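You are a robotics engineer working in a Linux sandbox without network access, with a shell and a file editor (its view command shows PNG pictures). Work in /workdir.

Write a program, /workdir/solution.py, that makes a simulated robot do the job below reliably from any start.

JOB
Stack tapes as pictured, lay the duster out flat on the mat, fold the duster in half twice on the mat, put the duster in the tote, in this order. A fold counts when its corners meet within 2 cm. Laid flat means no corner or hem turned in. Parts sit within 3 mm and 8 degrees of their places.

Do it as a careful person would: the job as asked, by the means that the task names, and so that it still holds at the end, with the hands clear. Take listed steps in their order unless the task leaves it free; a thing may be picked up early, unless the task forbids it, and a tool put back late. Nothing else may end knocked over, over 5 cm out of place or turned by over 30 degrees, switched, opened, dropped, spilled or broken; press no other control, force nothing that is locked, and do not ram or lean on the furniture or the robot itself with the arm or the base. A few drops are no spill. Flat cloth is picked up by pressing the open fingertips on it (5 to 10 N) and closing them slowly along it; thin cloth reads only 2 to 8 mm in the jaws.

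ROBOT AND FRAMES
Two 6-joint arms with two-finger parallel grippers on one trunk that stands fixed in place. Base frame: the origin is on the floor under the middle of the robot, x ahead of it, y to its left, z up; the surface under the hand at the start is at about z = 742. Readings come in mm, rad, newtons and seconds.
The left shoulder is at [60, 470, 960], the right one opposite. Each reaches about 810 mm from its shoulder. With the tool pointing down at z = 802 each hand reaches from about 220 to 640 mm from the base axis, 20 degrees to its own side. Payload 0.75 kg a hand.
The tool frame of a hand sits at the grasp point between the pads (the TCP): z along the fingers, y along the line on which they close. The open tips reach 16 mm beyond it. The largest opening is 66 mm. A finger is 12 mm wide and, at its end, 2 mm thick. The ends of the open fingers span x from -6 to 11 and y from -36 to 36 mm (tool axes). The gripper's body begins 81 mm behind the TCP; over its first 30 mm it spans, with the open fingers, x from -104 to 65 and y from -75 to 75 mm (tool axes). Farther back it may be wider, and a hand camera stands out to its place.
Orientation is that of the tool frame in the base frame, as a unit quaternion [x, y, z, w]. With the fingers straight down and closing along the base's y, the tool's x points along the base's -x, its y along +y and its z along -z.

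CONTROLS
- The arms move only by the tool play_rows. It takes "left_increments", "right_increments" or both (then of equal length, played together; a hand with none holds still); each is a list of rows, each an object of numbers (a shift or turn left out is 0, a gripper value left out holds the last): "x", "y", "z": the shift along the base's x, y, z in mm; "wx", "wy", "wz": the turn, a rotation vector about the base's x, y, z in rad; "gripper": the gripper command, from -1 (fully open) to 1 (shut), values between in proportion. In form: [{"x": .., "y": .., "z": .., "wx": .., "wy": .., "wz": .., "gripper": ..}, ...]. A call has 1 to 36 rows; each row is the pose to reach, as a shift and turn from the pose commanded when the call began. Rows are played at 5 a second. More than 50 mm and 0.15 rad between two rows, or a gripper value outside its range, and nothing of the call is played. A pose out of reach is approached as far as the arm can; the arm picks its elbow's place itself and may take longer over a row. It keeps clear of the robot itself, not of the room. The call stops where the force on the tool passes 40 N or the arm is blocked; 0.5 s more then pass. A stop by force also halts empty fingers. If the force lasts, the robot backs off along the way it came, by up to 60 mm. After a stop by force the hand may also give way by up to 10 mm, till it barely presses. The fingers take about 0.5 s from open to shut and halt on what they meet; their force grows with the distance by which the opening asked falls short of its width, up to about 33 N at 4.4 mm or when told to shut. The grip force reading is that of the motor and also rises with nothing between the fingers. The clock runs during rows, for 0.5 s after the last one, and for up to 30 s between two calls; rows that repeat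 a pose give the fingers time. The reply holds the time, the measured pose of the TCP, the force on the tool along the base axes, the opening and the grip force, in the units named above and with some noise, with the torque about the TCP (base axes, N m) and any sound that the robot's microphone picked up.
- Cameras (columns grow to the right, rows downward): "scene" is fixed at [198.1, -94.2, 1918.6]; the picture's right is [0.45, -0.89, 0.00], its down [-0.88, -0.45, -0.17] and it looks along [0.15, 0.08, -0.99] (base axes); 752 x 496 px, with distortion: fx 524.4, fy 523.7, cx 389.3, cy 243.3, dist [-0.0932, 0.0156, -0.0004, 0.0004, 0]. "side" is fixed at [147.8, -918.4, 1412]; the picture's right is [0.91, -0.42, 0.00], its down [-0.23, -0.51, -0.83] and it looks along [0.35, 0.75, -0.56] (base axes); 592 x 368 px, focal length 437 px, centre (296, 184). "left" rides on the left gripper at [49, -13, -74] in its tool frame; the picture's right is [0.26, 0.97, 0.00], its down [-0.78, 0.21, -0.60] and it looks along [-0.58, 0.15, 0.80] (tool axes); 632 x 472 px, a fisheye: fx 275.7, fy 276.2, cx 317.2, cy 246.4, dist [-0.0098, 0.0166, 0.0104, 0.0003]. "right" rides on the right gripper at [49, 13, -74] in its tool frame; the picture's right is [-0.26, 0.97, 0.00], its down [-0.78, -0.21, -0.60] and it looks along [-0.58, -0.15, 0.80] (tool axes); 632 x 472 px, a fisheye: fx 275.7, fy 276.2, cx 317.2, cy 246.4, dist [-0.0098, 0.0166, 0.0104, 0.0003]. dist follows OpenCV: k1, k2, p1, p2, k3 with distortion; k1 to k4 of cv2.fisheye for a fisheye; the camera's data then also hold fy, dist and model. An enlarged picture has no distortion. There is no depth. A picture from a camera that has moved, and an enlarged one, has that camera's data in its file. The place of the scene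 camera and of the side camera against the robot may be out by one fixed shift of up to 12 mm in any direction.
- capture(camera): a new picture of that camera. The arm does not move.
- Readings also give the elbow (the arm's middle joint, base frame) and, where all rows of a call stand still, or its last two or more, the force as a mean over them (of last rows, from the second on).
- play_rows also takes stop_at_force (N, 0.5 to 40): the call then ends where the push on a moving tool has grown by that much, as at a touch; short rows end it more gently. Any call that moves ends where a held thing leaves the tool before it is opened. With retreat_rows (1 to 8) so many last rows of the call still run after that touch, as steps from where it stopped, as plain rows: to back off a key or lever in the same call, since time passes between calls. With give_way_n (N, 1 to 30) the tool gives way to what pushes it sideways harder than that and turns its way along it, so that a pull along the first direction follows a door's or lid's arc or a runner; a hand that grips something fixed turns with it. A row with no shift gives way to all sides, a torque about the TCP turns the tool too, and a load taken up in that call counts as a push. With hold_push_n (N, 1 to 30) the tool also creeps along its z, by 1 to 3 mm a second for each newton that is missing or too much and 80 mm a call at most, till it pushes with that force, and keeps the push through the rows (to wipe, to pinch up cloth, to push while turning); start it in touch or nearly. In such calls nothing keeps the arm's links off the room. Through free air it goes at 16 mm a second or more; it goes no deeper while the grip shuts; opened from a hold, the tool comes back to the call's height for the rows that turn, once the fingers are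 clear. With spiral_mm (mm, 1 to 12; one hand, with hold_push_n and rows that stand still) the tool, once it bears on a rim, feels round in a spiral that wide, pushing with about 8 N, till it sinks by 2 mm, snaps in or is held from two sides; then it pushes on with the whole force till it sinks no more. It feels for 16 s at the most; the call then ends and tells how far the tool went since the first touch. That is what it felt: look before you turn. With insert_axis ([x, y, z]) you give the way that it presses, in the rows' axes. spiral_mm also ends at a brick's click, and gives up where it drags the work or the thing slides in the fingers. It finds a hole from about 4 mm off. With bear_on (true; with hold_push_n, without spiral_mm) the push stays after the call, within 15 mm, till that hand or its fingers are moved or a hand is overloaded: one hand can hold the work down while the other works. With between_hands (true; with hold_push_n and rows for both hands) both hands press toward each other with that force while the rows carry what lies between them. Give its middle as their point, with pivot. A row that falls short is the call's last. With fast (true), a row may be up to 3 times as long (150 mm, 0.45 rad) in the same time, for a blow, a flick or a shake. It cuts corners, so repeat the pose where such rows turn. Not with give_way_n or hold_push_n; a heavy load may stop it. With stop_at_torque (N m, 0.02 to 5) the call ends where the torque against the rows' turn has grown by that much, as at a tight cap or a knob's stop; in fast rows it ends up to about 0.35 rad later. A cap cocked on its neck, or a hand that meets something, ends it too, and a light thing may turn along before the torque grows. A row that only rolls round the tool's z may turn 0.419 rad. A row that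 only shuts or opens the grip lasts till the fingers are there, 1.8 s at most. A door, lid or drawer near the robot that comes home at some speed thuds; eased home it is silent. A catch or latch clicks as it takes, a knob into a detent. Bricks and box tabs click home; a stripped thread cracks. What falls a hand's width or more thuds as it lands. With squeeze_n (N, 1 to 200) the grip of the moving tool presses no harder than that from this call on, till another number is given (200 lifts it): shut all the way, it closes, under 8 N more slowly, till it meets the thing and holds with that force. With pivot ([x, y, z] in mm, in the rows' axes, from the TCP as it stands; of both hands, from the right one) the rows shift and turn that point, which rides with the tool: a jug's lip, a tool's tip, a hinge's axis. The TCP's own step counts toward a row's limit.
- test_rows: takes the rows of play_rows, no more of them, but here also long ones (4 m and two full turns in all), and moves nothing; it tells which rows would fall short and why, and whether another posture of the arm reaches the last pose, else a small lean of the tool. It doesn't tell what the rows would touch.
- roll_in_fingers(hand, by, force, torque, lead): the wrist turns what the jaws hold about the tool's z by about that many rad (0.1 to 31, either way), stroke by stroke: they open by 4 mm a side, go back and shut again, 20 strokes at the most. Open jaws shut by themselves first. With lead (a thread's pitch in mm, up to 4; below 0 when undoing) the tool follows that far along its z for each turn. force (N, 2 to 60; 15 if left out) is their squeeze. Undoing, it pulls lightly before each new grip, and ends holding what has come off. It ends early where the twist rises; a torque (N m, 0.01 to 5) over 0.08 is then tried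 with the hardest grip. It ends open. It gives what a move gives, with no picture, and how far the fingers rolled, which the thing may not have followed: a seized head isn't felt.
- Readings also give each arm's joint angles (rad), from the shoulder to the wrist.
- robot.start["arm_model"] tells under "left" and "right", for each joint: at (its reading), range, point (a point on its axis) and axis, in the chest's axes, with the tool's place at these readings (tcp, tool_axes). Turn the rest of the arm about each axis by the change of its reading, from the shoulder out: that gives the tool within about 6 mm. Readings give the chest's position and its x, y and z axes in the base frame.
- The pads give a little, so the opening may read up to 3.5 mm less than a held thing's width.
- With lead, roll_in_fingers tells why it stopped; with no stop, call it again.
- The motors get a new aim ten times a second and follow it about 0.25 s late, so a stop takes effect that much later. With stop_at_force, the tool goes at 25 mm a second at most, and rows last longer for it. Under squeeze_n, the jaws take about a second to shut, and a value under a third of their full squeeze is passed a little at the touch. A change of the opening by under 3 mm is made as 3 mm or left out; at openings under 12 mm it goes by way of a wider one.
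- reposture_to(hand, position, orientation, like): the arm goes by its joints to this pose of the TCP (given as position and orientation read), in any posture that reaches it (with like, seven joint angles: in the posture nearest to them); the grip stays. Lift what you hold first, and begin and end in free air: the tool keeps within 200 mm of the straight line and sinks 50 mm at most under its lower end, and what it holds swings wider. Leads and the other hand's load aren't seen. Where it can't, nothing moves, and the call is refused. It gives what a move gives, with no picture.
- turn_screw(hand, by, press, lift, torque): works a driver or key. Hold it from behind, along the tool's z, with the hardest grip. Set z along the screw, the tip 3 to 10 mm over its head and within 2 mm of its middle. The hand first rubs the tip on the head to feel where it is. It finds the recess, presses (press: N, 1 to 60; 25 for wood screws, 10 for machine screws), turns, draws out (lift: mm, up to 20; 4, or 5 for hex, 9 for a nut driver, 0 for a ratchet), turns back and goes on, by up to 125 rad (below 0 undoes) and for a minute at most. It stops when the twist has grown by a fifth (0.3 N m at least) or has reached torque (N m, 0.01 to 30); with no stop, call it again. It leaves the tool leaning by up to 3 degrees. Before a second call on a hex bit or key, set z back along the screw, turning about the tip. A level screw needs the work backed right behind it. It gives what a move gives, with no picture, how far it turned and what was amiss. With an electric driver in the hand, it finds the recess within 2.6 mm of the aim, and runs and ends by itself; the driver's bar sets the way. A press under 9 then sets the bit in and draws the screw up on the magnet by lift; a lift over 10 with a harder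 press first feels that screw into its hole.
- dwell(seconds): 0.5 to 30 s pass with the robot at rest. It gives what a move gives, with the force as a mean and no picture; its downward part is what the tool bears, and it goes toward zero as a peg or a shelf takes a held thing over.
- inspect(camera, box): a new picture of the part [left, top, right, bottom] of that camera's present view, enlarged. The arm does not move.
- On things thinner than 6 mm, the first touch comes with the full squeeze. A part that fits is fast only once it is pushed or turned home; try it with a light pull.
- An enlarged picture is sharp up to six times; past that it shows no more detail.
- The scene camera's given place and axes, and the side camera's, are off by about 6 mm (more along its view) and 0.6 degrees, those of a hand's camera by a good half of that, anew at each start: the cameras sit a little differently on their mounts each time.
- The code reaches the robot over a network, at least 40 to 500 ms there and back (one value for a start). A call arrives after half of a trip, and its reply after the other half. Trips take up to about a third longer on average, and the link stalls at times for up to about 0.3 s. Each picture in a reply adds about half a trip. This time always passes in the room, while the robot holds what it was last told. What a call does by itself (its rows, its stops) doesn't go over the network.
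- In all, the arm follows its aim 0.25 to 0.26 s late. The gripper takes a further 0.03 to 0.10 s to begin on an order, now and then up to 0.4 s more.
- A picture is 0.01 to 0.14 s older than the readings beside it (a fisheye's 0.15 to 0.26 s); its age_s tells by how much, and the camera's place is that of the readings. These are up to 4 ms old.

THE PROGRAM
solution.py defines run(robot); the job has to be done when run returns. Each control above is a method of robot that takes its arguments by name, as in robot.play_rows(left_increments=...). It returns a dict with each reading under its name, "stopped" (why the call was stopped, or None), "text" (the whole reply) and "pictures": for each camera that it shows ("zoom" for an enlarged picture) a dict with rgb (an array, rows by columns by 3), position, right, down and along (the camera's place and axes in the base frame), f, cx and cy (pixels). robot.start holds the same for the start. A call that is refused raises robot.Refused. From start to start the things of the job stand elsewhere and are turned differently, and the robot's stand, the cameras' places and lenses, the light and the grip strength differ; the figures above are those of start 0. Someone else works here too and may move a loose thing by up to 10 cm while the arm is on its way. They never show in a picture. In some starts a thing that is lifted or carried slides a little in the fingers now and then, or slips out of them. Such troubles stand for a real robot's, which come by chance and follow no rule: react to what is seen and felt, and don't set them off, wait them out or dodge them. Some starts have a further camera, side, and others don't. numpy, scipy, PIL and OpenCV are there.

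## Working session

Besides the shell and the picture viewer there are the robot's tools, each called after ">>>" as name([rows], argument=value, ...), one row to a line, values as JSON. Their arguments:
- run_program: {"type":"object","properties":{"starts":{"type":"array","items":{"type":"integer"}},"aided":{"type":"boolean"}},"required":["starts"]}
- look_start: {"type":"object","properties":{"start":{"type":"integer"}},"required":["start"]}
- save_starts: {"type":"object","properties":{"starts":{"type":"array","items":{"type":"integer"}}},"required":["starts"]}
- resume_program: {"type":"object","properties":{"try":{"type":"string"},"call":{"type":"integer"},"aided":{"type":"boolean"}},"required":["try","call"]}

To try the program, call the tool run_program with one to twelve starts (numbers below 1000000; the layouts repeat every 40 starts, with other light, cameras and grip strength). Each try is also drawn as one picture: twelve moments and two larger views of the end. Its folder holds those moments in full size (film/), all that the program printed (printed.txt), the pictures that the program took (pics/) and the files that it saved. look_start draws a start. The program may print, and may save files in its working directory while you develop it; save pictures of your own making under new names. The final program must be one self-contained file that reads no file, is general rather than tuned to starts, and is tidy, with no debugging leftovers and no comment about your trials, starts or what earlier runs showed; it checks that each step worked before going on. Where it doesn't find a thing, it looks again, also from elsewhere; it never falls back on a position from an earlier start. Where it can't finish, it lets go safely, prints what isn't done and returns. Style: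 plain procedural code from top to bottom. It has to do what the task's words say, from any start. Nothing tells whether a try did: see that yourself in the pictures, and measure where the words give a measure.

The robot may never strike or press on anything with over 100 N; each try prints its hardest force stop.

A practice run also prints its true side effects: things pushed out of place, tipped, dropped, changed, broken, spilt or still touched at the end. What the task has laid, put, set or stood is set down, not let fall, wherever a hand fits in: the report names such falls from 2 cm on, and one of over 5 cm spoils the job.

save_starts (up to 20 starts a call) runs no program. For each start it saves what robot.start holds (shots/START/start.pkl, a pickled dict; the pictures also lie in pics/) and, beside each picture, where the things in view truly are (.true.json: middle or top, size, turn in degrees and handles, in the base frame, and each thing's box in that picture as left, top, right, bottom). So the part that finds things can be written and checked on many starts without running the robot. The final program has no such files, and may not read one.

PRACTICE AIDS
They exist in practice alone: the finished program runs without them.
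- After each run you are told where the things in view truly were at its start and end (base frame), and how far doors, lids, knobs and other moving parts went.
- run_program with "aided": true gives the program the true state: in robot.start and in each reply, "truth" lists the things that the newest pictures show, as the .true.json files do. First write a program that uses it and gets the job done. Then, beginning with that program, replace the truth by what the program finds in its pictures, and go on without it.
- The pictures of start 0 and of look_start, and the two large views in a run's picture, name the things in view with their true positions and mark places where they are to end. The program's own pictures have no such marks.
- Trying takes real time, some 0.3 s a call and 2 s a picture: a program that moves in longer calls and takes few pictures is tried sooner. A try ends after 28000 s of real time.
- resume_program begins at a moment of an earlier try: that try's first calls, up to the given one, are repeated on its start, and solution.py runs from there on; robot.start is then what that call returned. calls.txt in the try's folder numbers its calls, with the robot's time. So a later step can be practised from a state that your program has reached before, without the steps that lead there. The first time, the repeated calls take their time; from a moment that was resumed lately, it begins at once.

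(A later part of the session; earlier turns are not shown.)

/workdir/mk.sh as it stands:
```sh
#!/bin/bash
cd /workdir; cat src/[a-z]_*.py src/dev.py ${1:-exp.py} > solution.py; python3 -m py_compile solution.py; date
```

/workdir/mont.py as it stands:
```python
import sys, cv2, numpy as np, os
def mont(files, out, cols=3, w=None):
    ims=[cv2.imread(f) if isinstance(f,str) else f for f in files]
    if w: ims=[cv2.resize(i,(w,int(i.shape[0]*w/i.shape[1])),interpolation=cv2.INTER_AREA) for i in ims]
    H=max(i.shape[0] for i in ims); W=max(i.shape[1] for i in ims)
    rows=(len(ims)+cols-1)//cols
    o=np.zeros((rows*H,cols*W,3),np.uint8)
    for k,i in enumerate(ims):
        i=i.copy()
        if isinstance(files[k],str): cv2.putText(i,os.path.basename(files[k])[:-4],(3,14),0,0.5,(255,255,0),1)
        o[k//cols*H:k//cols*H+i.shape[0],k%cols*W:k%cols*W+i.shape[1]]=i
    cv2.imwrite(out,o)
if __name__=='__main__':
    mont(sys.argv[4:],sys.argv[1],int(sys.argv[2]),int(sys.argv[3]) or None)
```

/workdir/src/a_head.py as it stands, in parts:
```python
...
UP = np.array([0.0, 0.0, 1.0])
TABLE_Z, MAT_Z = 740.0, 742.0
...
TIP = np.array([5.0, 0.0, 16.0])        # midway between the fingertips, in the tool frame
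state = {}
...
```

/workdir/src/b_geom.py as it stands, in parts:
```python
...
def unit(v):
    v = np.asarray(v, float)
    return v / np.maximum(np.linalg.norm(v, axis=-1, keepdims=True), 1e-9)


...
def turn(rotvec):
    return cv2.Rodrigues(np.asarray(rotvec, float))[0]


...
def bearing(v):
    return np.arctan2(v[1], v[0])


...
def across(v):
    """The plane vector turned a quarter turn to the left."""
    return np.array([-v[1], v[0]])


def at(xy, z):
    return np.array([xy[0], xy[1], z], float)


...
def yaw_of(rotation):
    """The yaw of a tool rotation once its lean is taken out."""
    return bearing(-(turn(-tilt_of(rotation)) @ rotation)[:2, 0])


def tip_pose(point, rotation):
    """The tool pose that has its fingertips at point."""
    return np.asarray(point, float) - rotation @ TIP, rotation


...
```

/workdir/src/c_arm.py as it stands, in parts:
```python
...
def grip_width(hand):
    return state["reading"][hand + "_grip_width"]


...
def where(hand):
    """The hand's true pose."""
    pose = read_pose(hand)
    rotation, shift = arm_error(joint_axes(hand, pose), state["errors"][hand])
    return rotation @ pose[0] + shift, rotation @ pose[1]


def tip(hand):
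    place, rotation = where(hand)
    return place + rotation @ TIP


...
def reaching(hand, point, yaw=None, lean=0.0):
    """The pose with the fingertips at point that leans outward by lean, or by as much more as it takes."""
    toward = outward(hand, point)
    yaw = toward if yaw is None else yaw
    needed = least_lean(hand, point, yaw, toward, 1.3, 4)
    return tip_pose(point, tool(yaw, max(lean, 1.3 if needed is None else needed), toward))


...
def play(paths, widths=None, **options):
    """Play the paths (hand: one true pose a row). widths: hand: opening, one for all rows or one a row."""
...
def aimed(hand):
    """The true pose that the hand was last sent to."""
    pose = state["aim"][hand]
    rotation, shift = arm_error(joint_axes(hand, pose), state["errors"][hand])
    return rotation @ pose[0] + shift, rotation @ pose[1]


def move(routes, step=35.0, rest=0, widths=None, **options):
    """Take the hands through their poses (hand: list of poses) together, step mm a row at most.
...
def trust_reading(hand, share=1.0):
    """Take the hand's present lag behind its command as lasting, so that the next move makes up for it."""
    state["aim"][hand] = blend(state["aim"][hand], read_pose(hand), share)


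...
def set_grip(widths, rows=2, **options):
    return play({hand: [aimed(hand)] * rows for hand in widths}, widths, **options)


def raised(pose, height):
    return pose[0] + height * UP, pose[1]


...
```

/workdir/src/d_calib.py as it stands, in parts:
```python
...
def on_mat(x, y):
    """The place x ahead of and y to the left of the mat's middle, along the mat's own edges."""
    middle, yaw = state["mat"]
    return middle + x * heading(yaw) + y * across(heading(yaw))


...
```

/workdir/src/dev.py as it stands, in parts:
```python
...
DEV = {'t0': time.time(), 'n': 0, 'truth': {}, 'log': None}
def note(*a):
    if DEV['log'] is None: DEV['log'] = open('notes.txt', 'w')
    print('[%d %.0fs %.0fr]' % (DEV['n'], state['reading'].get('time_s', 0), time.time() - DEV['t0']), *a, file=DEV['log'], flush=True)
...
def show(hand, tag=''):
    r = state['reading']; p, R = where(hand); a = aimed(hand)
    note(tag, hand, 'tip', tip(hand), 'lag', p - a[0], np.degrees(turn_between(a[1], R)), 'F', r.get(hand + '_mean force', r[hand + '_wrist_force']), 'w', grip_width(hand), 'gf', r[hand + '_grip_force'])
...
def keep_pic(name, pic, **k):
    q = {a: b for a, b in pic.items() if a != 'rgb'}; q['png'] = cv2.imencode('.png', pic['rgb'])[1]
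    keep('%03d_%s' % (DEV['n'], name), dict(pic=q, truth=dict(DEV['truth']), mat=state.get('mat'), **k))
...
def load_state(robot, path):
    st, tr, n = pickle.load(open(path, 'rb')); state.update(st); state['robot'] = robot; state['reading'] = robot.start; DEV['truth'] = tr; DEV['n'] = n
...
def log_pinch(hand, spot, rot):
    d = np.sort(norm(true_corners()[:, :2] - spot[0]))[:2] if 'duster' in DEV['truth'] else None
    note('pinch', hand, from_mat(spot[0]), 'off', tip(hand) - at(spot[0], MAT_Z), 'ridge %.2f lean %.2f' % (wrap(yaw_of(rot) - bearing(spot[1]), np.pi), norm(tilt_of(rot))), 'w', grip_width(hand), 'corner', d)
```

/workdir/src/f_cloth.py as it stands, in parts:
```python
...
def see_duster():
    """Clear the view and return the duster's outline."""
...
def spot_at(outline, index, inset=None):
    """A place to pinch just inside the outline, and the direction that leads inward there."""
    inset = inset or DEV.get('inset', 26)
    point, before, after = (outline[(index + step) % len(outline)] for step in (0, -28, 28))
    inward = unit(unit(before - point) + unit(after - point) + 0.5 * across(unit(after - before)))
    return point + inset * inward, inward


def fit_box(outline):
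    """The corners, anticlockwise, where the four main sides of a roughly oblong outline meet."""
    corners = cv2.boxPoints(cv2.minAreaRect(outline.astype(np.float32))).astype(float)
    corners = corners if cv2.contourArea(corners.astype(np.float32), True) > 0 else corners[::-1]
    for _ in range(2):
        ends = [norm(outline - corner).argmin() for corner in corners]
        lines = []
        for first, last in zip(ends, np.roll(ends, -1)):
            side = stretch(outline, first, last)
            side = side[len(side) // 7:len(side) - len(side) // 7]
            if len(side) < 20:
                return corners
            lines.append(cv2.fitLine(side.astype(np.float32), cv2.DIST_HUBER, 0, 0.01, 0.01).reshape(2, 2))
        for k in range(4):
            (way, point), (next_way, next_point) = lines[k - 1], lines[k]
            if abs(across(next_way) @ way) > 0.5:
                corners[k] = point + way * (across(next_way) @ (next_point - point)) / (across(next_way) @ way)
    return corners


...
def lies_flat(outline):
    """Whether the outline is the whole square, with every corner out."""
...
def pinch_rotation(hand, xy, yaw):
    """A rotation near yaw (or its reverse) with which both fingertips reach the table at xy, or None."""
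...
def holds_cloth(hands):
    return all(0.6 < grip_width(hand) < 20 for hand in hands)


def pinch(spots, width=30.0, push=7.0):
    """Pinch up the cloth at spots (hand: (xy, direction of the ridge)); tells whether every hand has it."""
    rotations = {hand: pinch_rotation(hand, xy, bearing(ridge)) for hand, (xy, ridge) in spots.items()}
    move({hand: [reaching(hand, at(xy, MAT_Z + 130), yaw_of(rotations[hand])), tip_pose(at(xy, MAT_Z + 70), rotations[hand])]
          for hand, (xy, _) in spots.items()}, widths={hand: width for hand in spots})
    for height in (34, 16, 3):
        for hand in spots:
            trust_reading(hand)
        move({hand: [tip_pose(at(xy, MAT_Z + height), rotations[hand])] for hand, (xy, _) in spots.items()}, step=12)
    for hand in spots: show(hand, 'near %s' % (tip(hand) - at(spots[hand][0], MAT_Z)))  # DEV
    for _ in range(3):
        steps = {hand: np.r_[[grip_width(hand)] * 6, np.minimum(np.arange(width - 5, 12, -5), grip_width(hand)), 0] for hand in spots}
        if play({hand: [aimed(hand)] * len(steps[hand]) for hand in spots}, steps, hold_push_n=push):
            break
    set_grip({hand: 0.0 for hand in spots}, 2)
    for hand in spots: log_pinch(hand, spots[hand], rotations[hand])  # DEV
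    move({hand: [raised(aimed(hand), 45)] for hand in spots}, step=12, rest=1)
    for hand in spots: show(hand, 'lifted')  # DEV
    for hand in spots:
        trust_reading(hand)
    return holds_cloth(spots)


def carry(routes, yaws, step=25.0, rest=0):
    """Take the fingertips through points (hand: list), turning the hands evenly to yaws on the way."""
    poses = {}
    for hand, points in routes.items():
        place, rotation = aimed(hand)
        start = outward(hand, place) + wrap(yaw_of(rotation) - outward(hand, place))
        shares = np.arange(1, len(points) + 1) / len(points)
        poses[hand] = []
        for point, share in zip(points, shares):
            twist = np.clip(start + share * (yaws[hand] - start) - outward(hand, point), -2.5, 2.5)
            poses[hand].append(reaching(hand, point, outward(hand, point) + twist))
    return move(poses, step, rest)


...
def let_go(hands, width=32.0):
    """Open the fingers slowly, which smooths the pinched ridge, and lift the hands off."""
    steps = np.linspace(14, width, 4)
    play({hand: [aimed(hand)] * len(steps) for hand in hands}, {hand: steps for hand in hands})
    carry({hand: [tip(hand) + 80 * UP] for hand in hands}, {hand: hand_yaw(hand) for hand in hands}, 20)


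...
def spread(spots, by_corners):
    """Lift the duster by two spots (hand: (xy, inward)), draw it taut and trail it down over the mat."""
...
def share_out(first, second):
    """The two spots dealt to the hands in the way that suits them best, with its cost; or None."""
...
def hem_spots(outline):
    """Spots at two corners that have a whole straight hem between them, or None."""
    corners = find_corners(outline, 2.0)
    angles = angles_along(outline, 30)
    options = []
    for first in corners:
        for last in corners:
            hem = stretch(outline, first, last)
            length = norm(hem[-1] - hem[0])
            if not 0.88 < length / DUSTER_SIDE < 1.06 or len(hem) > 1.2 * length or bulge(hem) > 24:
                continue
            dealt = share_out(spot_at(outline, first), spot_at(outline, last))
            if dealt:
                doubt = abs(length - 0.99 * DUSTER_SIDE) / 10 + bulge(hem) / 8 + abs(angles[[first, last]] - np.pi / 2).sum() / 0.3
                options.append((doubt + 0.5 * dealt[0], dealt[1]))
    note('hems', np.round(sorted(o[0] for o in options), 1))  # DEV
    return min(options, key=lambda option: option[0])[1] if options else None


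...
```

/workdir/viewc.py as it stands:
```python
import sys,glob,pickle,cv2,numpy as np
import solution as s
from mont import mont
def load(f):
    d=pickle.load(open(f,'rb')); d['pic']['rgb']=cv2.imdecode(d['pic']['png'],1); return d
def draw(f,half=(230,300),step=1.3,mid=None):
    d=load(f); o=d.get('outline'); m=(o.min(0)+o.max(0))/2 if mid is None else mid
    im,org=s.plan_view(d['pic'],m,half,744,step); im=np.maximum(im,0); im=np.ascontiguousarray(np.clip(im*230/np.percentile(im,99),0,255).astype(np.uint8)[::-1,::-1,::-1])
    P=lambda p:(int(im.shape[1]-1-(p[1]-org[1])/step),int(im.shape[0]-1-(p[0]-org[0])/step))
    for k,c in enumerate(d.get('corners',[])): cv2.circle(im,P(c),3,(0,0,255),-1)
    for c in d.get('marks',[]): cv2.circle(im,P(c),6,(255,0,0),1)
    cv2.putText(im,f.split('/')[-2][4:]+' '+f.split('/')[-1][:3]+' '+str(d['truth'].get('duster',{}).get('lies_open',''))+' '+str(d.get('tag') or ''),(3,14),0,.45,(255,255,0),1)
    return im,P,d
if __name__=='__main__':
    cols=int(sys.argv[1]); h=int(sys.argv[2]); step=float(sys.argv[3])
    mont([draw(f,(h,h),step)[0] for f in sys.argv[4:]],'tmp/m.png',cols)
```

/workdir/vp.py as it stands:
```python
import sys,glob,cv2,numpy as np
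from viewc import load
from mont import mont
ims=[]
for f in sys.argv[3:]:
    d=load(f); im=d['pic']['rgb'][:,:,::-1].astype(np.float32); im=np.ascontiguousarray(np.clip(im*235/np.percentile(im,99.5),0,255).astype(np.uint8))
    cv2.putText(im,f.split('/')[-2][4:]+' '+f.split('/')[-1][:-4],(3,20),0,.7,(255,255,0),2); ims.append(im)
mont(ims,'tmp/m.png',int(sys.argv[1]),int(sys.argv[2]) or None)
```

View /workdir/tmp/m.png

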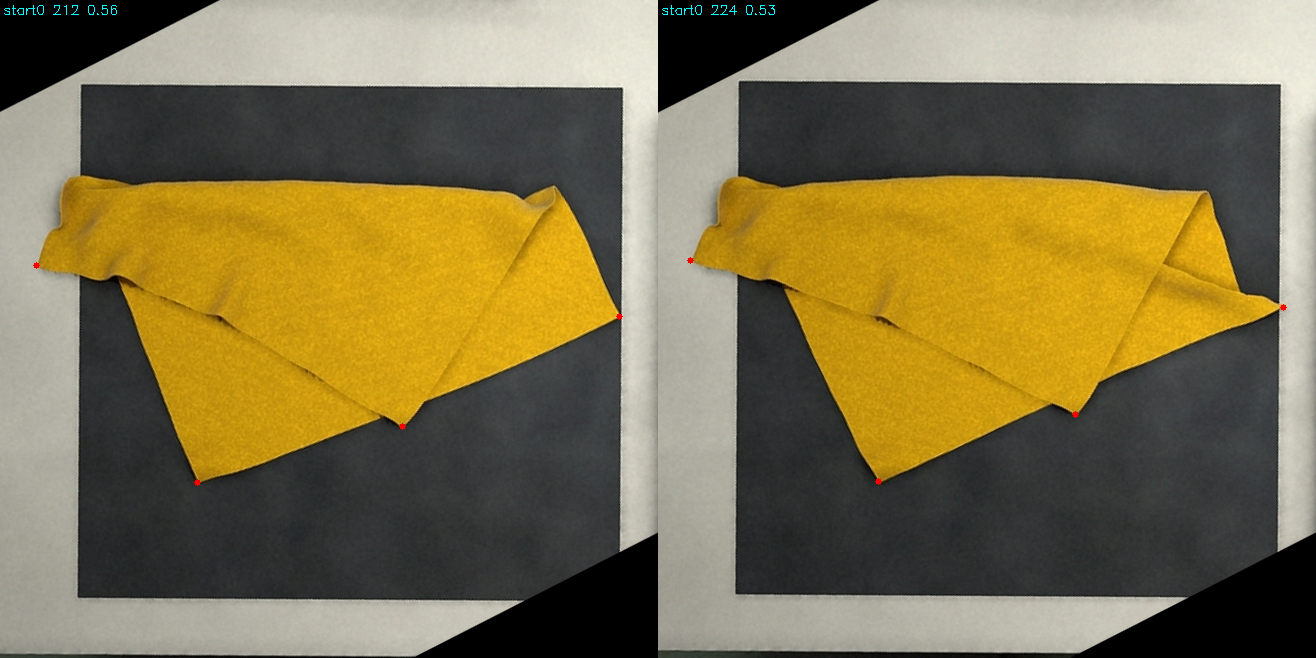

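```bash
cd /workdir && python3 - <<'E'
p='src/f_cloth.py'; s=open(p).read()
old=s[s.index("    for _ in range(3):\n        steps = {hand: np.r_[[grip_width"):s.index("    set_grip({hand: 0.0 for hand in spots}, 2)\n    for hand in spots: log_pinch")]
new='''    openings = np.r_[[width] * 6, np.arange(width - 3, 11.9, -3), 0]
    rolls = rock * np.r_[0, 0.5, 1, 1, 1, np.interp(np.linspace(0, 1, len(openings) - 5), (0, 0.6, 1), (1, -1.3, 0.5))]
    for _ in range(3):
        poses = {hand: aimed(hand) for hand in spots}
        if play({hand: [tip_pose(place + rotation @ TIP, rotation @ turn((roll, 0, 0))) for roll in rolls]
                 for hand, (place, rotation) in poses.items()},
                {hand: np.minimum(openings, grip_width(hand)) for hand in spots}, hold_push_n=push):
            break
'''
s=s.replace(old,new).replace("def pinch(spots, width=30.0, push=7.0)","def pinch(spots, width=36.0, push=6.0, rock=0.07)")
open(p,'w').write(s)
E
cat > exp.py <<'E'
@guarded
def run(robot):
    load_state(robot, '/workdir/runs/010_start0/210_state.pkl')
    DEV['inset'] = 27
    o = see_duster(); sp = hem_spots(o)
    spread(sp, True)
    o = see_duster(); lies_flat(o)
E
./mk.sh
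```

```text
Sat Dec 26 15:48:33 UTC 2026
```

>>> resume_program(try="010_start0", call=210, aided=true)

```text
start 0: the program ran to its end; ended at 355 s after 14 calls; force stops 0; side effects: none; picture: runs/014_start0/film.png
truly, at the start (base frame, mm): black tape roll middle [372.0, 129.0, 749.0], turned 34.0 degrees; red tape roll middle [277.0, 145.0, 749.0], turned 92.0 degrees; green tape roll middle [330.0, 399.0, 749.0], turned 91.0 degrees; yellow tape roll middle [356.0, 279.0, 749.0], turned -162.0 degrees; duster middle [538.0, 201.0, 758.0], its own corners [[592.0, 240.0, 741.0], [631.0, 174.0, 754.0], [463.0, 193.0, 741.0], [465.0, 296.0, 741.0]], 26% lying open; mat top [418.0, -118.0, 742.0], turned -90.0 degrees; tote top [463.0, -453.0, 744.0], turned -90.0 degrees
truly, at the end (base frame, mm): black tape roll middle [303.0, -454.0, 753.0], turned -43.0 degrees; red tape roll middle [302.0, -454.0, 772.0], turned 24.0 degrees; green tape roll middle [303.0, -453.0, 791.0], turned -19.0 degrees; yellow tape roll middle [303.0, -452.0, 810.0], turned 106.0 degrees; duster middle [459.0, -96.0, 746.0], its own corners [[435.0, -307.0, 743.0], [359.0, -155.0, 743.0], [470.0, 102.0, 741.0], [317.0, -11.0, 743.0]], 56% lying open; mat top [418.0, -118.0, 742.0], turned -90.0 degrees; tote top [463.0, -453.0, 744.0], turned -90.0 degrees; tote middle [418.0, -453.0, 782.0], turned -90.0 degrees; wire hank middle [295.0, -931.0, 753.0], turned 90.0 degrees
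```

```bash
cd /workdir && cut -c1-200 runs/014_start0/notes.txt; python3 viewc.py 2 230 0.9 runs/014_start0/*_cloth.pkl
```

```text
[212 333s 2r] cloth open 0.61 0.56 [[19, -189, 743], [-59, -37, 743], [52, 220, 741], [-99, 106, 743]]
[212 333s 2r] hems [5.1]
[216 341s 8r] near [-1.8  0.8  3.2] left tip [343.8 -27.  745.2] lag [-1.8  0.8  0.2] [-0.1 -0.  -0.2] F [1.1, -2.8, 3.6] w 35.6 gf 0.0
[216 341s 8r] near [-1.7  0.2  3.9] right tip [ 444.5 -285.2  745.9] lag [-1.6  0.3  0.8] [-0.1  0.1 -0.1] F [-0.3, 0.4, 5.1] w 36.0 gf 0.1
[218 346s 21r] pinch left [-74.2  94. ] off [-2.6 -3.1  2.8] ridge 0.00 lean 0.00 w 0.0 corner [ 27.2 131.9]
[218 346s 21r] pinch right [  28.1 -163. ] off [ 1.  -0.6  3.5] ridge 0.00 lean 0.00 w 0.0 corner [ 27.6 153.1]
[219 348s 24r] lifted left tip [339.1 -18.4 764.8] lag [ -3.4  11.8 -25.3] [2.5 1.4 0.1] F [0.4, -1.3, -4.3] w 0.0 gf 22.9
[219 348s 24r] lifted right tip [ 438.6 -287.5  777.5] lag [ -8.3  -1.2 -13.1] [-0.8  1.4  0.3] F [1.3, 0.4, -4.8] w 0.0 gf 25.7
[224 355s 31r] cloth open 0.61 0.56 [[17, -189, 743], [-59, -37, 743], [52, 220, 741], [-101, 107, 743]]
[224 355s 31r] flat? open 0.613 sides [315.2 106.5 347.4 235.1] gaps [4.3 3.6 1.2 2. ] stray 42.0 at [[12.0, -190.0], [110.0, -148.0], [113.0, 199.0], [-102.0, 104.0]]
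```

View /workdir/tmp/m.png

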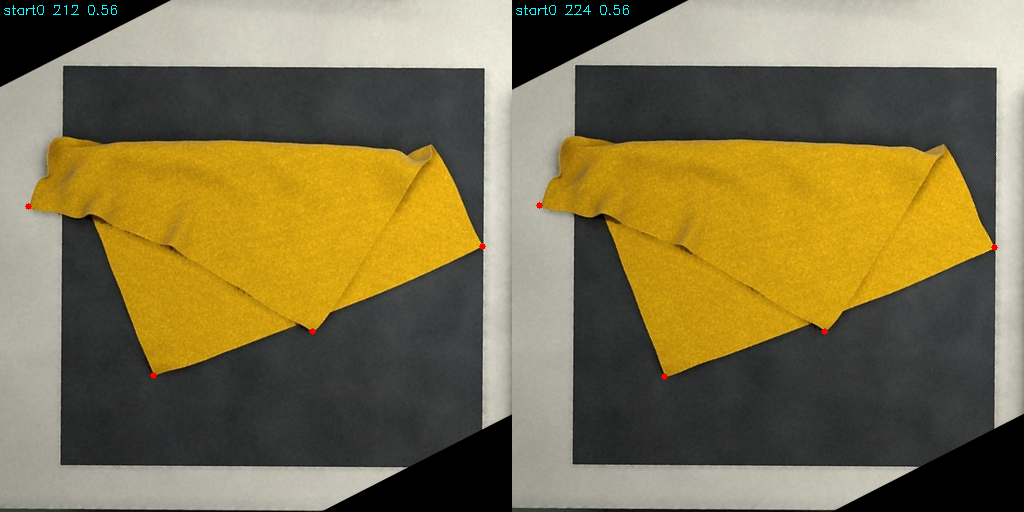

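```bash
cd /workdir && cat > exp.py <<'E'
def snap(hand, tag):
    pic = dict(state['robot'].inspect(camera=hand, box=[220, 80, 440, 260])['pictures']['zoom'])
    keep_pic('p_' + tag, pic)
def trial(hand, uv, ridge, width=36., push=7., roll=0., tag='', stages=(30, 24, 18, 12)):
    xy = on_mat(*uv); rot = pinch_rotation(hand, xy, ridge) @ turn((roll, 0, 0))
    note('TRIAL', tag, hand, uv, width, push, roll)
    move({hand: [tip_pose(at(xy, MAT_Z + 70), rot)]}, widths={hand: width})
    for height in (34, 14, 2):
        trust_reading(hand)
        move({hand: [tip_pose(at(xy, MAT_Z + height), rot)]}, step=12)
    show(hand, 'near')
    play({hand: [aimed(hand)] * 8}, hold_push_n=push); show(hand, 'pressed')
    note('roll now %.1f' % np.degrees(np.arcsin(where(hand)[1][2, 1])))
    snap(hand, tag + 'a')
    for w in stages:
        play({hand: [aimed(hand)]}, {hand: w}, hold_push_n=push); show(hand, 'w%d' % w)
        if w in (24, 12): snap(hand, tag + 'w%d' % w)
    play({hand: [aimed(hand)]}, {hand: 0.}, hold_push_n=push); show(hand, 'shut')
    snap(hand, tag + 'shut')
    move({hand: [raised(aimed(hand), 40)]}, step=12, rest=1); show(hand, 'lifted'); trust_reading(hand)
    ok = holds_cloth([hand])
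    let_go([hand])
    return ok

@guarded
def run(robot):
    load_state(robot, '/workdir/runs/010_start0/210_state.pkl')
    move({'left': [reaching('left', at(on_mat(-70, 90), MAT_Z + 130))]})
    trial('left', (-74, 94), -0.42, tag='A')
    trial('left', (-74, 90), -0.42, roll=0.05, tag='B')
    trial('left', (-74, 90), -0.42, roll=-0.05, tag='C')
    trial('left', (-74, 90), -0.42, push=12, tag='D')
E
./mk.sh
```

```text
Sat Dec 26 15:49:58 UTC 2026
```

>>> resume_program(try="010_start0", call=210)

```text
start 0: the program ran to its end; ended at 423 s after 69 calls; force stops 0; side effects: none; picture: runs/015_start0/film.png
truly, at the start (base frame, mm): black tape roll middle [372.0, 129.0, 749.0], turned 34.0 degrees; red tape roll middle [277.0, 145.0, 749.0], turned 92.0 degrees; green tape roll middle [330.0, 399.0, 749.0], turned 91.0 degrees; yellow tape roll middle [356.0, 279.0, 749.0], turned -162.0 degrees; duster middle [538.0, 201.0, 758.0], its own corners [[592.0, 240.0, 741.0], [631.0, 174.0, 754.0], [463.0, 193.0, 741.0], [465.0, 296.0, 741.0]], 26% lying open; mat top [418.0, -118.0, 742.0], turned -90.0 degrees; tote top [463.0, -453.0, 744.0], turned -90.0 degrees
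truly, at the end (base frame, mm): black tape roll middle [303.0, -454.0, 753.0], turned -43.0 degrees; red tape roll middle [302.0, -454.0, 772.0], turned 24.0 degrees; green tape roll middle [303.0, -453.0, 791.0], turned -19.0 degrees; yellow tape roll middle [303.0, -452.0, 810.0], turned 106.0 degrees; duster middle [447.0, -87.0, 746.0], its own corners [[400.0, -285.0, 743.0], [347.0, -142.0, 743.0], [467.0, 110.0, 741.0], [314.0, 1.0, 743.0]], 53% lying open; mat top [418.0, -118.0, 742.0], turned -90.0 degrees; tote top [463.0, -453.0, 744.0], turned -90.0 degrees; tote middle [418.0, -453.0, 782.0], turned -90.0 degrees; tote leaflet middle [774.0, -32.0, 873.0], turned -94.0 degrees; wire hank middle [295.0, -931.0, 753.0], turned 90.0 degrees
```

```bash
cd /workdir && cut -c1-200 runs/015_start0/notes.txt | sed 's/lag \[0. 0. 0.\] \[0. 0. 0.\]//'; python3 vp.py 4 380 runs/015_start0/*_p_*.pkl
```

```text
[211 337s 3r] TRIAL A left (-74, 94) 36.0 7.0 0.0
[215 342s 8r] near left tip [345.3 -26.7 745. ] lag [-0.5  1.   1. ] [0.2 0.  0.1] F [-3.4, 6.9, 6.9] w 35.6 gf 0.1
[216 344s 13r] pressed left tip [345.4 -27.1 744.8]  F [-6.34, 11.67, 9.63] w 35.6 gf 0.1
[216 344s 13r] roll now 0.0
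[218 346s 17r] w30 left tip [345.2 -28.8 745. ]  F [-6.9, 10.1, 7.3] w 29.2 gf 0.0
[219 347s 20r] w24 left tip [345.5 -29.2 745. ]  F [-4.8, 5.6, 9.0] w 23.0 gf 0.1
[221 348s 23r] w18 left tip [345.7 -29.8 744.9]  F [-1.8, 3.2, 8.9] w 17.3 gf 0.0
[222 349s 26r] w12 left tip [346.1 -29.9 745. ]  F [-4.3, 8.6, 7.7] w 11.2 gf 0.1
[224 355s 38r] shut left tip [346.2 -30.1 744.8]  F [0.1, -0.9, 9.5] w 2.5 gf 7.6
[226 357s 42r] lifted left tip [341.8 -21.7 760.2] lag [ -4.    7.8 -24.8] [ 2.2  1.3 -0. ] F [2.1, -4.2, -4.1] w 2.5 gf 7.8
[228 360s 45r] TRIAL B left (-74, 90) 36.0 7.0 0.05
[232 365s 48r] near left tip [346.  -31.9 745.9] lag [ 0.3 -0.1  1.8] [-0.2  0.3  0.1] F [-1.5, 2.6, 6.2] w 36.4 gf 0.1
[233 367s 53r] pressed left tip [346.2 -32.1 745.9]  F [-4.7, 8.13, 9.46] w 36.7 gf 0.9
[233 367s 53r] roll now -3.2
[235 368s 56r] w30 left tip [347.3 -31.2 745.5]  F [-4.9, 8.3, 10.4] w 30.2 gf 1.3
[236 369s 57r] w24 left tip [347.9 -30.5 745.4]  F [-6.7, 11.3, 8.4] w 24.5 gf 1.6
[238 370s 61r] w18 left tip [349.4 -30.3 745.1]  F [-2.2, 4.6, 11.1] w 16.2 gf 1.5
[239 371s 64r] w12 left tip [348.8 -31.9 745.1]  F [-4.8, 9.1, 8.0] w 11.5 gf 0.0
[241 377s 79r] shut left tip [350.  -30.9 744.5]  F [0.3, -0.1, 9.5] w 1.8 gf 1.3
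[243 379s 85r] lifted left tip [343.1 -24.3 758.5] lag [ -6.5   5.9 -26.1] [ 2.1  1.4 -0.5] F [0.9, -1.6, -4.2] w 0.0 gf 25.3
[245 382s 88r] TRIAL C left (-74, 90) 36.0 7.0 -0.05
[249 386s 92r] near left tip [344.1 -29.7 745.9] lag [-1.6  1.9  1.9] [ 0.3  0.2 -0.3] F [-7.0, 12.5, 7.5] w 35.6 gf 0.0
[250 389s 98r] pressed left tip [344.9 -31.1 745.9]  F [-8.33, 14.43, 9.4] w 35.3 gf 0.1
[250 389s 98r] roll now 2.8
[252 390s 103r] w30 left tip [344.3 -32.9 745.6]  F [0.6, -2.9, 12.6] w 29.9 gf 0.1
[253 392s 107r] w24 left tip [343.3 -33.7 745.3]  F [-2.7, 3.3, 9.2] w 23.4 gf 0.1
[255 393s 111r] w18 left tip [343.3 -34.2 745.1]  F [-2.5, 3.2, 11.9] w 17.3 gf 0.1
[256 394s 114r] w12 left tip [343.4 -34.9 745.2]  F [-3.4, 4.8, 9.3] w 11.9 gf 0.0
[258 395s 116r] shut left tip [343.  -35.2 744.9]  F [-6.3, 10.1, 7.7] w 0.0 gf 26.3
[260 397s 119r] lifted left tip [343.  -24.  756.5] lag [  0.5  10.6 -28.7] [2.5 1.4 0.5] F [0.6, -2.0, -4.6] w 0.0 gf 26.1
[262 400s 121r] TRIAL D left (-74, 90) 36.0 12 0.0
[266 404s 123r] near left tip [345.  -31.6 744.8] lag [-0.7  0.2  0.8] [-0.2  0.2 -0.1] F [2.5, -4.2, 6.7] w 36.0 gf 0.1
[267 407s 126r] pressed left tip [345.3 -31.9 744.6]  F [-5.57, 10.32, 13.36] w 36.0 gf 0.1
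[267 407s 126r] roll now -0.2
[269 408s 129r] w30 left tip [345.2 -33.1 744.9]  F [-0.9, -1.9, 12.4] w 29.2 gf 0.1
[270 409s 131r] w24 left tip [345.8 -34.6 744.7]  F [-1.8, 3.8, 11.7] w 23.4 gf 0.1
[272 410s 134r] w18 left tip [345.6 -36.3 744.6]  F [1.6, -4.7, 14.8] w 16.6 gf 4.3
[273 410s 135r] stopped: stopped in row 1 (left hand): the held thing left the tool; the commanded pose is now the measured one
[273 412s 135r] w12 left tip [344.8 -37.1 745.1]  F [3.2, -2.7, 2.6] w 10.4 gf 2.0
[275 413s 139r] shut left tip [346.9 -39.5 744.6]  F [-9.0, 15.6, 16.2] w 1.4 gf 33.0
[277 415s 143r] lifted left tip [343.7 -34.6 756.6] lag [ -3.    4.5 -28.1] [1.4 0.8 0.1] F [5.5, -8.6, -4.2] w 1.4 gf 33.3
```

View /workdir/tmp/m.png

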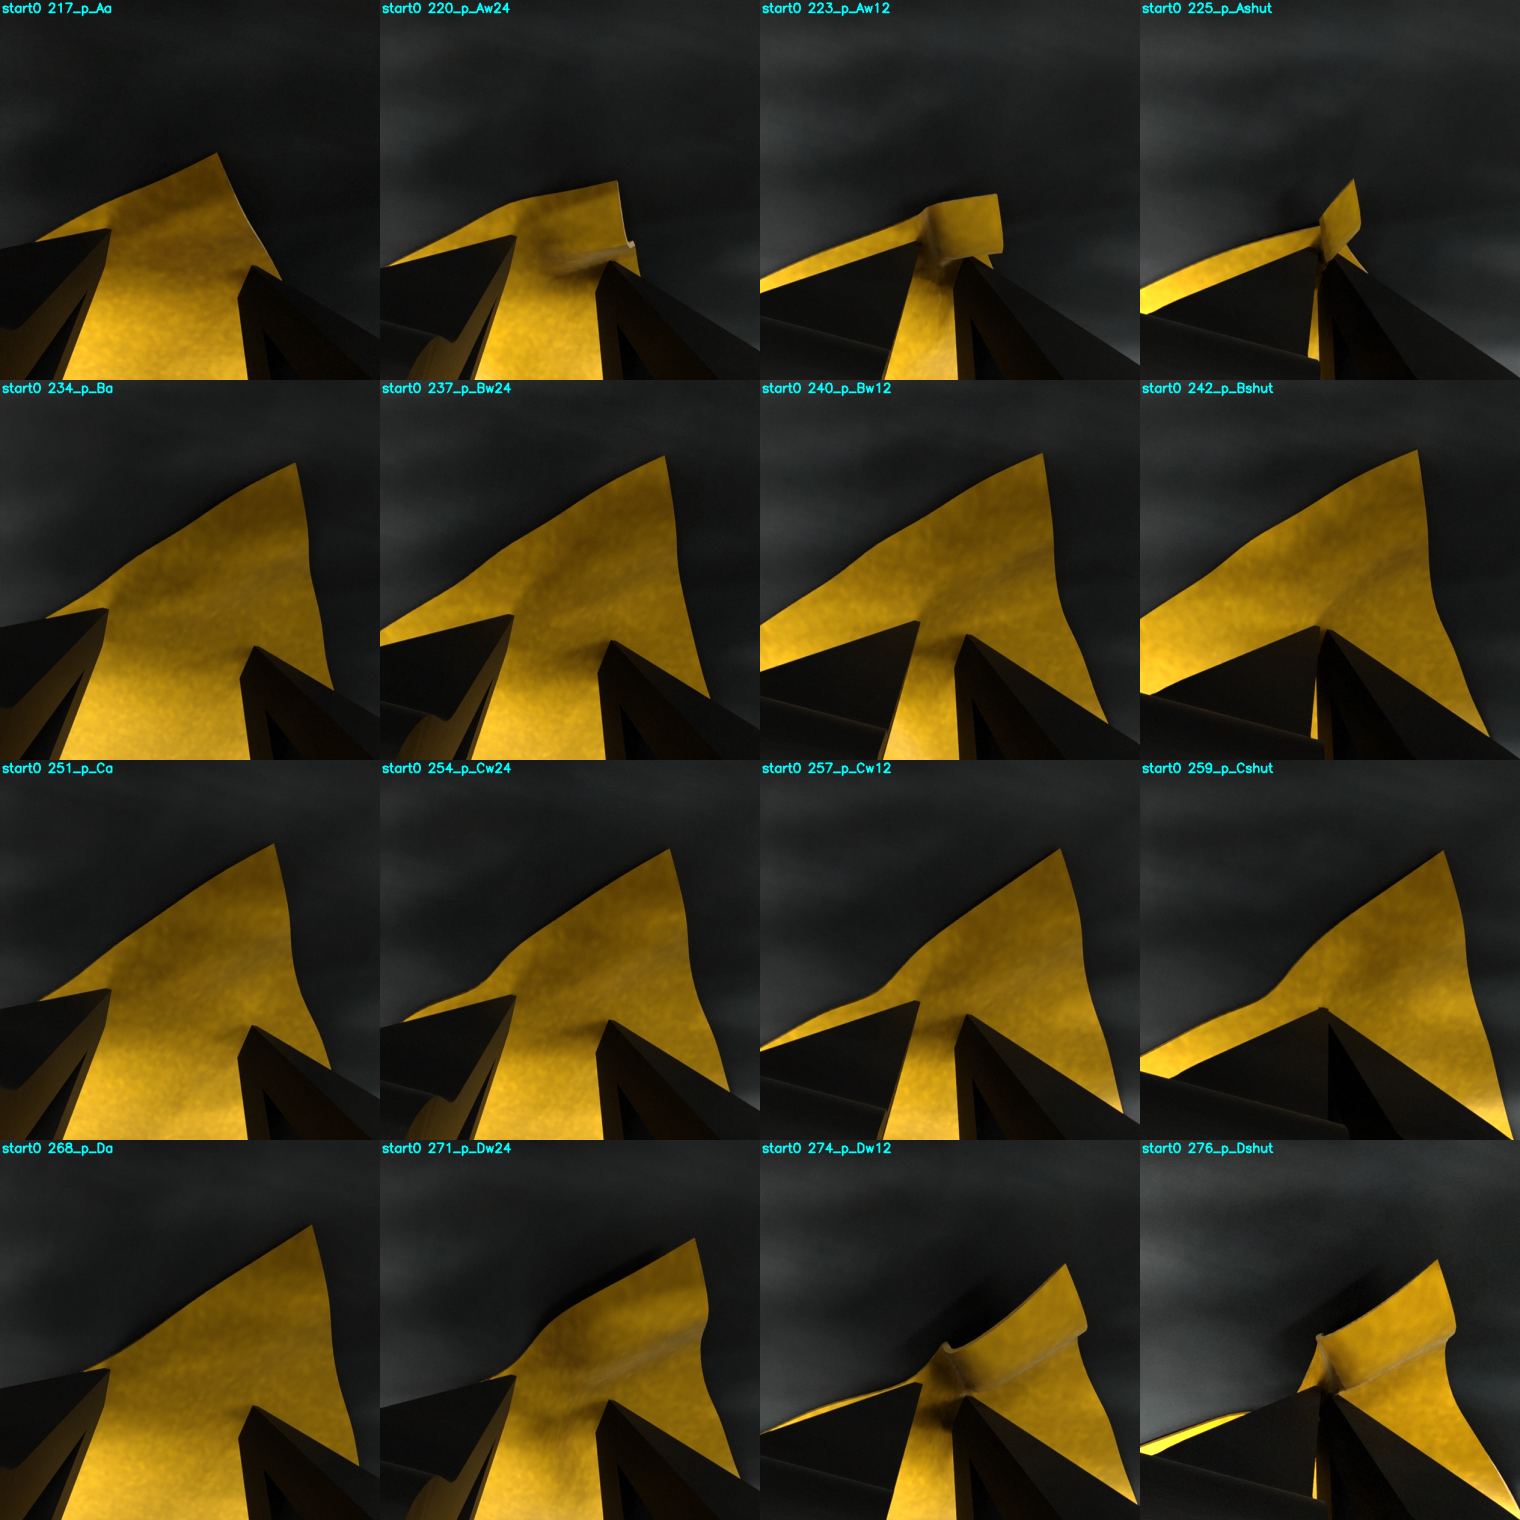

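```bash
cd /workdir && python3 - <<'E'
p='src/f_cloth.py'; s=open(p).read()
old=s[s.index('def pinch(spots'):s.index('def carry(routes')]
new='''def roll_of(hand):
    """The slope of the line between the two fingertips."""
    return np.arcsin(where(hand)[1][2, 1])


def press(rolls, push, rows=3):
    """Press the fingertips on the cloth at these slopes; returns each hand's slope and height."""
    paths = {}
    for hand, roll in rolls.items():
        place, rotation = aimed(hand)
        axis = unit(np.cross(rotation[:, 1], UP))
        paths[hand] = [tip_pose(place + rotation @ TIP, turn(np.clip(roll - roll_of(hand), -0.14, 0.14) * axis) @ rotation)] * rows
    play(paths, hold_push_n=push)
    return {hand: np.array([roll_of(hand), tip(hand)[2]]) for hand in rolls}


def bed_fingers(hands, push):
    """Rock the pressing hands to find the slope at which they sink lowest, where both fingertips bear."""
    rolls = {hand: 0.0 for hand in hands}
    press(rolls, push, 7)
    for _ in range(2):
        up, down = (press({hand: rolls[hand] + rock for hand in hands}, push) for rock in (0.065, -0.065))
        shifts = {hand: (up[hand][0] + down[hand][0]) / 2 - (up[hand][1] - down[hand][1]) / grip_width(hand) - rolls[hand] for hand in hands}
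        rolls = {hand: rolls[hand] + np.clip(shifts[hand], -0.07, 0.07) for hand in hands}
        note('bed', {h: (np.degrees([up[h][0], down[h][0], rolls[h]]).round(1).tolist(), round(float(up[h][1]), 2), round(float(down[h][1]), 2)) for h in hands})  # DEV
        if max(map(abs, shifts.values())) < 0.04:
            break
    for _ in range(3):
        got = press(rolls, push)
        note('  got', {h: (round(float(np.degrees(got[h][0])), 1), round(float(got[h][1]), 2)) for h in hands})  # DEV
        if max(abs(roll_of(hand) - rolls[hand]) for hand in hands) < 0.008:
            break


def pinch(spots, width=30.0, push=8.0):
    """Pinch up the cloth at spots (hand: (xy, direction of the ridge)); tells whether every hand has it."""
    rotations = {hand: pinch_rotation(hand, xy, bearing(ridge)) for hand, (xy, ridge) in spots.items()}
    move({hand: [reaching(hand, at(xy, MAT_Z + 130), yaw_of(rotations[hand])), tip_pose(at(xy, MAT_Z + 70), rotations[hand])]
          for hand, (xy, _) in spots.items()}, widths={hand: width for hand in spots})
    for height in (34, 16, 1):
        for hand in spots:
            trust_reading(hand)
        move({hand: [tip_pose(at(xy, MAT_Z + height), rotations[hand])] for hand, (xy, _) in spots.items()}, step=12)
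    for hand in spots: show(hand, 'near %s' % (tip(hand) - at(spots[hand][0], MAT_Z)))  # DEV
    bed_fingers(spots, push)
    openings = np.r_[np.arange(width - 6, 11.9, -6), 0]
    for _ in range(3):
        if play({hand: [aimed(hand)] * len(openings) for hand in spots},
                {hand: np.minimum(openings, grip_width(hand)) for hand in spots}, hold_push_n=push):
            break
    for hand in spots: log_pinch(hand, spots[hand], rotations[hand])  # DEV
    move({hand: [raised(aimed(hand), 45)] for hand in spots}, step=12, rest=1, widths={hand: 0.0 for hand in spots})
    for hand in spots: show(hand, 'lifted')  # DEV
    for hand in spots:
        trust_reading(hand)
    return holds_cloth(spots)


'''
s=s.replace(old,new)
s=s.replace('''def fit_box(outline):''','''def hem_spot(outline, index, inset=12.0):
    """A place to pinch just inside a straight part of the outline, and the direction that leads inward there."""
    point, before, after = (outline[(index + step) % len(outline)] for step in (0, -15, 15))
    inward = across(unit(after - before))
    return point + inset * inward, inward


def fit_box(outline):''')
s=s.replace("share_out(spot_at(outline, first), spot_at(outline, last))","share_out(hem_spot(outline, first + 22), hem_spot(outline, last - 22))")
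open(p,'w').write(s)
E
cat > exp.py <<'E'
@guarded
def run(robot):
    load_state(robot, '/workdir/runs/010_start0/210_state.pkl')
    o = see_duster(); sp = hem_spots(o)
    spread(sp, True)
    o = see_duster(); lies_flat(o)
E
./mk.sh
```

```text
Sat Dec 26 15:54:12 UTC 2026
```

>>> resume_program(try="010_start0", call=210, aided=true)

```text
start 0: the program ran to its end; ended at 364 s after 18 calls; force stops 0; side effects: none; picture: runs/016_start0/film.png
truly, at the start (base frame, mm): black tape roll middle [372.0, 129.0, 749.0], turned 34.0 degrees; red tape roll middle [277.0, 145.0, 749.0], turned 92.0 degrees; green tape roll middle [330.0, 399.0, 749.0], turned 91.0 degrees; yellow tape roll middle [356.0, 279.0, 749.0], turned -162.0 degrees; duster middle [538.0, 201.0, 758.0], its own corners [[592.0, 240.0, 741.0], [631.0, 174.0, 754.0], [463.0, 193.0, 741.0], [465.0, 296.0, 741.0]], 26% lying open; mat top [418.0, -118.0, 742.0], turned -90.0 degrees; tote top [463.0, -453.0, 744.0], turned -90.0 degrees
truly, at the end (base frame, mm): black tape roll middle [303.0, -454.0, 753.0], turned -43.0 degrees; red tape roll middle [302.0, -454.0, 772.0], turned 24.0 degrees; green tape roll middle [303.0, -453.0, 791.0], turned -19.0 degrees; yellow tape roll middle [303.0, -452.0, 810.0], turned 106.0 degrees; duster middle [459.0, -98.0, 746.0], its own corners [[420.0, -299.0, 743.0], [361.0, -159.0, 743.0], [470.0, 102.0, 741.0], [318.0, -15.0, 743.0]], 56% lying open; mat top [418.0, -118.0, 742.0], turned -90.0 degrees; tote top [463.0, -453.0, 744.0], turned -90.0 degrees; tote middle [418.0, -453.0, 782.0], turned -90.0 degrees; wire hank middle [295.0, -931.0, 753.0], turned 90.0 degrees
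```

```bash
cd /workdir && cut -c1-200 runs/016_start0/notes.txt; python3 viewc.py 2 230 0.9 runs/016_start0/*_cloth.pkl
```

```text
[212 333s 3r] cloth open 0.61 0.56 [[19, -189, 743], [-59, -37, 743], [52, 220, 741], [-99, 106, 743]]
[212 333s 3r] hems [5.1]
[216 341s 9r] near [-1.4  0.8  3.2] left tip [336.9 -32.4 745.2] lag [-1.4  0.7  2.2] [ 0.  -0.1 -0. ] F [-0.4, 1.0, 4.6] w 29.5 gf 0.0
[216 341s 9r] near [1.  1.  3.9] right tip [ 438.9 -285.8  745.9] lag [1.  1.  2.9] [ 0.  -0.2  0. ] F [-0.6, -0.1, 5.2] w 29.9 gf 0.1
[219 346s 20r] bed {'left': ([3.4, -3.3, -0.1], 745.71, 745.59), 'right': ([3.8, -3.3, 0.1], 746.3, 746.22)}
[220 347s 23r]   got {'left': (-0.6, 744.95), 'right': (-0.5, 745.78)}
[221 348s 25r]   got {'left': (-0.2, 744.71), 'right': (0.3, 745.38)}
[222 355s 42r] pinch left [-81.5  88.6] off [-0.4 -1.8  2.8] ridge 0.00 lean 0.00 w 2.9 corner [ 21.5 129.7]
[222 355s 42r] pinch right [  19.8 -164.4] off [2.8 1.2 3.6] ridge 0.00 lean 0.00 w 6.5 corner [ 10.2 147.6]
[223 355s 47r] stopped: stopped in row 5 (left hand): the held thing left the tool; the commanded pose is now the measured one
[223 357s 47r] lifted left tip [332.  -24.8 761.6] lag [0. 0. 0.] [0. 0. 0.] F [-0.3, 0.1, 0.7] w 0.0 gf 25.6
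[223 357s 47r] lifted right tip [ 432.4 -287.8  772.4] lag [0. 0. 0.] [0. 0. 0.] F [-2.1, -0.7, 0.5] w 6.1 gf 22.9
[228 364s 55r] cloth open 0.61 0.56 [[2, -181, 743], [-57, -41, 743], [52, 220, 741], [-100, 103, 743]]
[228 364s 55r] flat? open 0.614 sides [305.9 112.4 350.2 232.9] gaps [3.7 6.6 3.6 1.9] stray 40.1 at [[6.0, -187.0], [112.0, -148.0], [112.0, 202.0], [-98.0, 101.0]]
```

View /workdir/tmp/m.png

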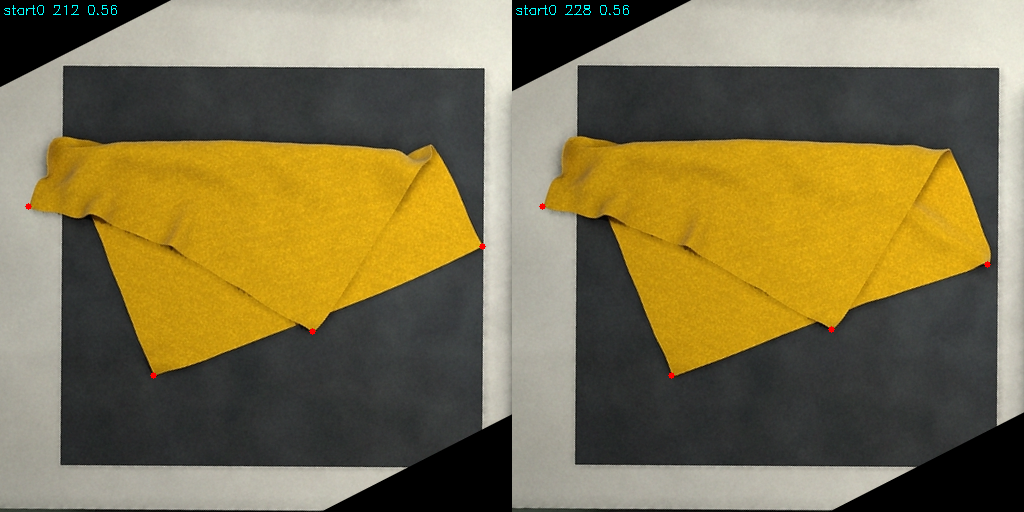

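```bash
cd /workdir && sed -i 's/hem_spot(outline, first + 22), hem_spot(outline, last - 22)/hem_spot(outline, first + DEV.get("along", 38)), hem_spot(outline, last - DEV.get("along", 38))/' src/f_cloth.py && cat > exp.py <<'E'
@guarded
def run(robot):
    load_state(robot, '/workdir/runs/010_start0/210_state.pkl')
    DEV['pinch'] = dict(width=54.)
    o = see_duster(); sp = hem_spots(o)
    spread(sp, True)
    o = see_duster(); lies_flat(o)
E
./mk.sh
```

```text
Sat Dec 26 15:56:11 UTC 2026
```

>>> resume_program(try="010_start0", call=210, aided=true)

```text
start 0: the program ran to its end; ended at 386 s after 26 calls; force stops 0; side effects: none; picture: runs/017_start0/film.png
truly, at the start (base frame, mm): black tape roll middle [372.0, 129.0, 749.0], turned 34.0 degrees; red tape roll middle [277.0, 145.0, 749.0], turned 92.0 degrees; green tape roll middle [330.0, 399.0, 749.0], turned 91.0 degrees; yellow tape roll middle [356.0, 279.0, 749.0], turned -162.0 degrees; duster middle [538.0, 201.0, 758.0], its own corners [[592.0, 240.0, 741.0], [631.0, 174.0, 754.0], [463.0, 193.0, 741.0], [465.0, 296.0, 741.0]], 26% lying open; mat top [418.0, -118.0, 742.0], turned -90.0 degrees; tote top [463.0, -453.0, 744.0], turned -90.0 degrees
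truly, at the end (base frame, mm): black tape roll middle [303.0, -454.0, 753.0], turned -43.0 degrees; red tape roll middle [302.0, -454.0, 772.0], turned 24.0 degrees; green tape roll middle [303.0, -453.0, 791.0], turned -19.0 degrees; yellow tape roll middle [303.0, -452.0, 810.0], turned 106.0 degrees; duster middle [418.0, -94.0, 746.0], its own corners [[274.0, -209.0, 743.0], [576.0, -234.0, 753.0], [555.0, 73.0, 743.0], [258.0, 22.0, 743.0]], 86% lying open; mat top [418.0, -118.0, 742.0], turned -90.0 degrees; tote top [463.0, -453.0, 744.0], turned -90.0 degrees; tote middle [418.0, -453.0, 782.0], turned -90.0 degrees; wire hank middle [295.0, -931.0, 753.0], turned 90.0 degrees
```

```bash
cd /workdir && cut -c1-200 runs/017_start0/notes.txt; python3 viewc.py 2 230 0.7 runs/017_start0/*_cloth.pkl
```

```text
[212 333s 2r] cloth open 0.61 0.56 [[19, -189, 743], [-59, -37, 743], [52, 220, 741], [-99, 106, 743]]
[212 333s 2r] hems [5.1]
[216 342s 9r] near [-1.   0.1  3.6] left tip [341.5 -48.2 745.6] lag [-1.1  0.2  2.6] [-0.4 -0.6 -0.2] F [1.4, -5.3, 8.6] w 53.6 gf 0.9
[216 342s 9r] near [2.  1.3 3.8] right tip [ 432.9 -271.2  745.8] lag [1.9 1.2 2.8] [ 0.1 -0.3  0.1] F [-3.1, -1.3, 5.0] w 54.0 gf 0.1
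[219 346s 20r] bed {'left': ([3.5, -3.3, -0.5], 746.78, 746.24), 'right': ([3.7, -3.3, 0.3], 746.96, 747.02)}
[220 347s 23r]   got {'left': (-0.8, 745.39), 'right': (0.0, 746.01)}
[221 347s 27r] stopped: stopped in row 3 (right hand): the held thing left the tool; the commanded pose is now the measured one
[222 349s 42r] stopped: stopped in row 4 (left hand): the held thing left the tool; the commanded pose is now the measured one
[223 356s 51r] stopped: stopped in row 1 (left hand): the held thing left the tool; the commanded pose is now the measured one
[223 359s 51r] pinch left [-77.2  73.5] off [ 4.9 -8.5  3.5] ridge 0.00 lean 0.12 w 28.1 corner [ 18.7 114.1]
[223 359s 51r] pinch right [  12.8 -150.2] off [6.5 3.1 3.6] ridge 0.00 lean 0.00 w 29.5 corner [ 27.1 131.8]
[224 361s 55r] lifted left tip [345.7 -53.9 776.4] lag [ -1.4   2.6 -14. ] [1.1 0.5 0.1] F [1.2, -3.4, -5.4] w 2.2 gf 33.1
[224 361s 55r] lifted right tip [ 431.  -266.5  780.2] lag [ -6.2   3.1 -10.5] [-0.5  1.2  0.7] F [-0.4, 1.7, -4.7] w 2.5 gf 8.0
[229 370s 75r] taut 261 232.7 pull 2.3 4.3 2.2 2.9 away False swing -0.39
[231 379s 96r] down 180 -150 left tip [271.3  14.1 758.8] lag [ 1.4 -4.2 11.7] [-0.9  0.8  0.3] F [3.9, -7.1, -3.2] w 2.2 gf 33.3
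[231 379s 96r] down 180 -150 right tip [ 279.8 -212.5  764.9] lag [10.7 -1.5 18. ] [ 0.2 -2.  -0.6] F [2.1, 1.7, 2.7] w 2.2 gf 8.2
[236 385s 105r] cloth open 0.96 0.86 [[-144, -91, 743], [158, -116, 753], [137, 191, 743], [-160, 140, 743]]
[236 385s 105r] flat? open 0.963 sides [317.7 254.  315.9 294.3] gaps [ 0.4 17.7 10.2  9.4] stray 24.6 at [[-161.0, 132.0], [-150.0, -121.0], [166.0, -126.0], [154.0, 168.0]]
```

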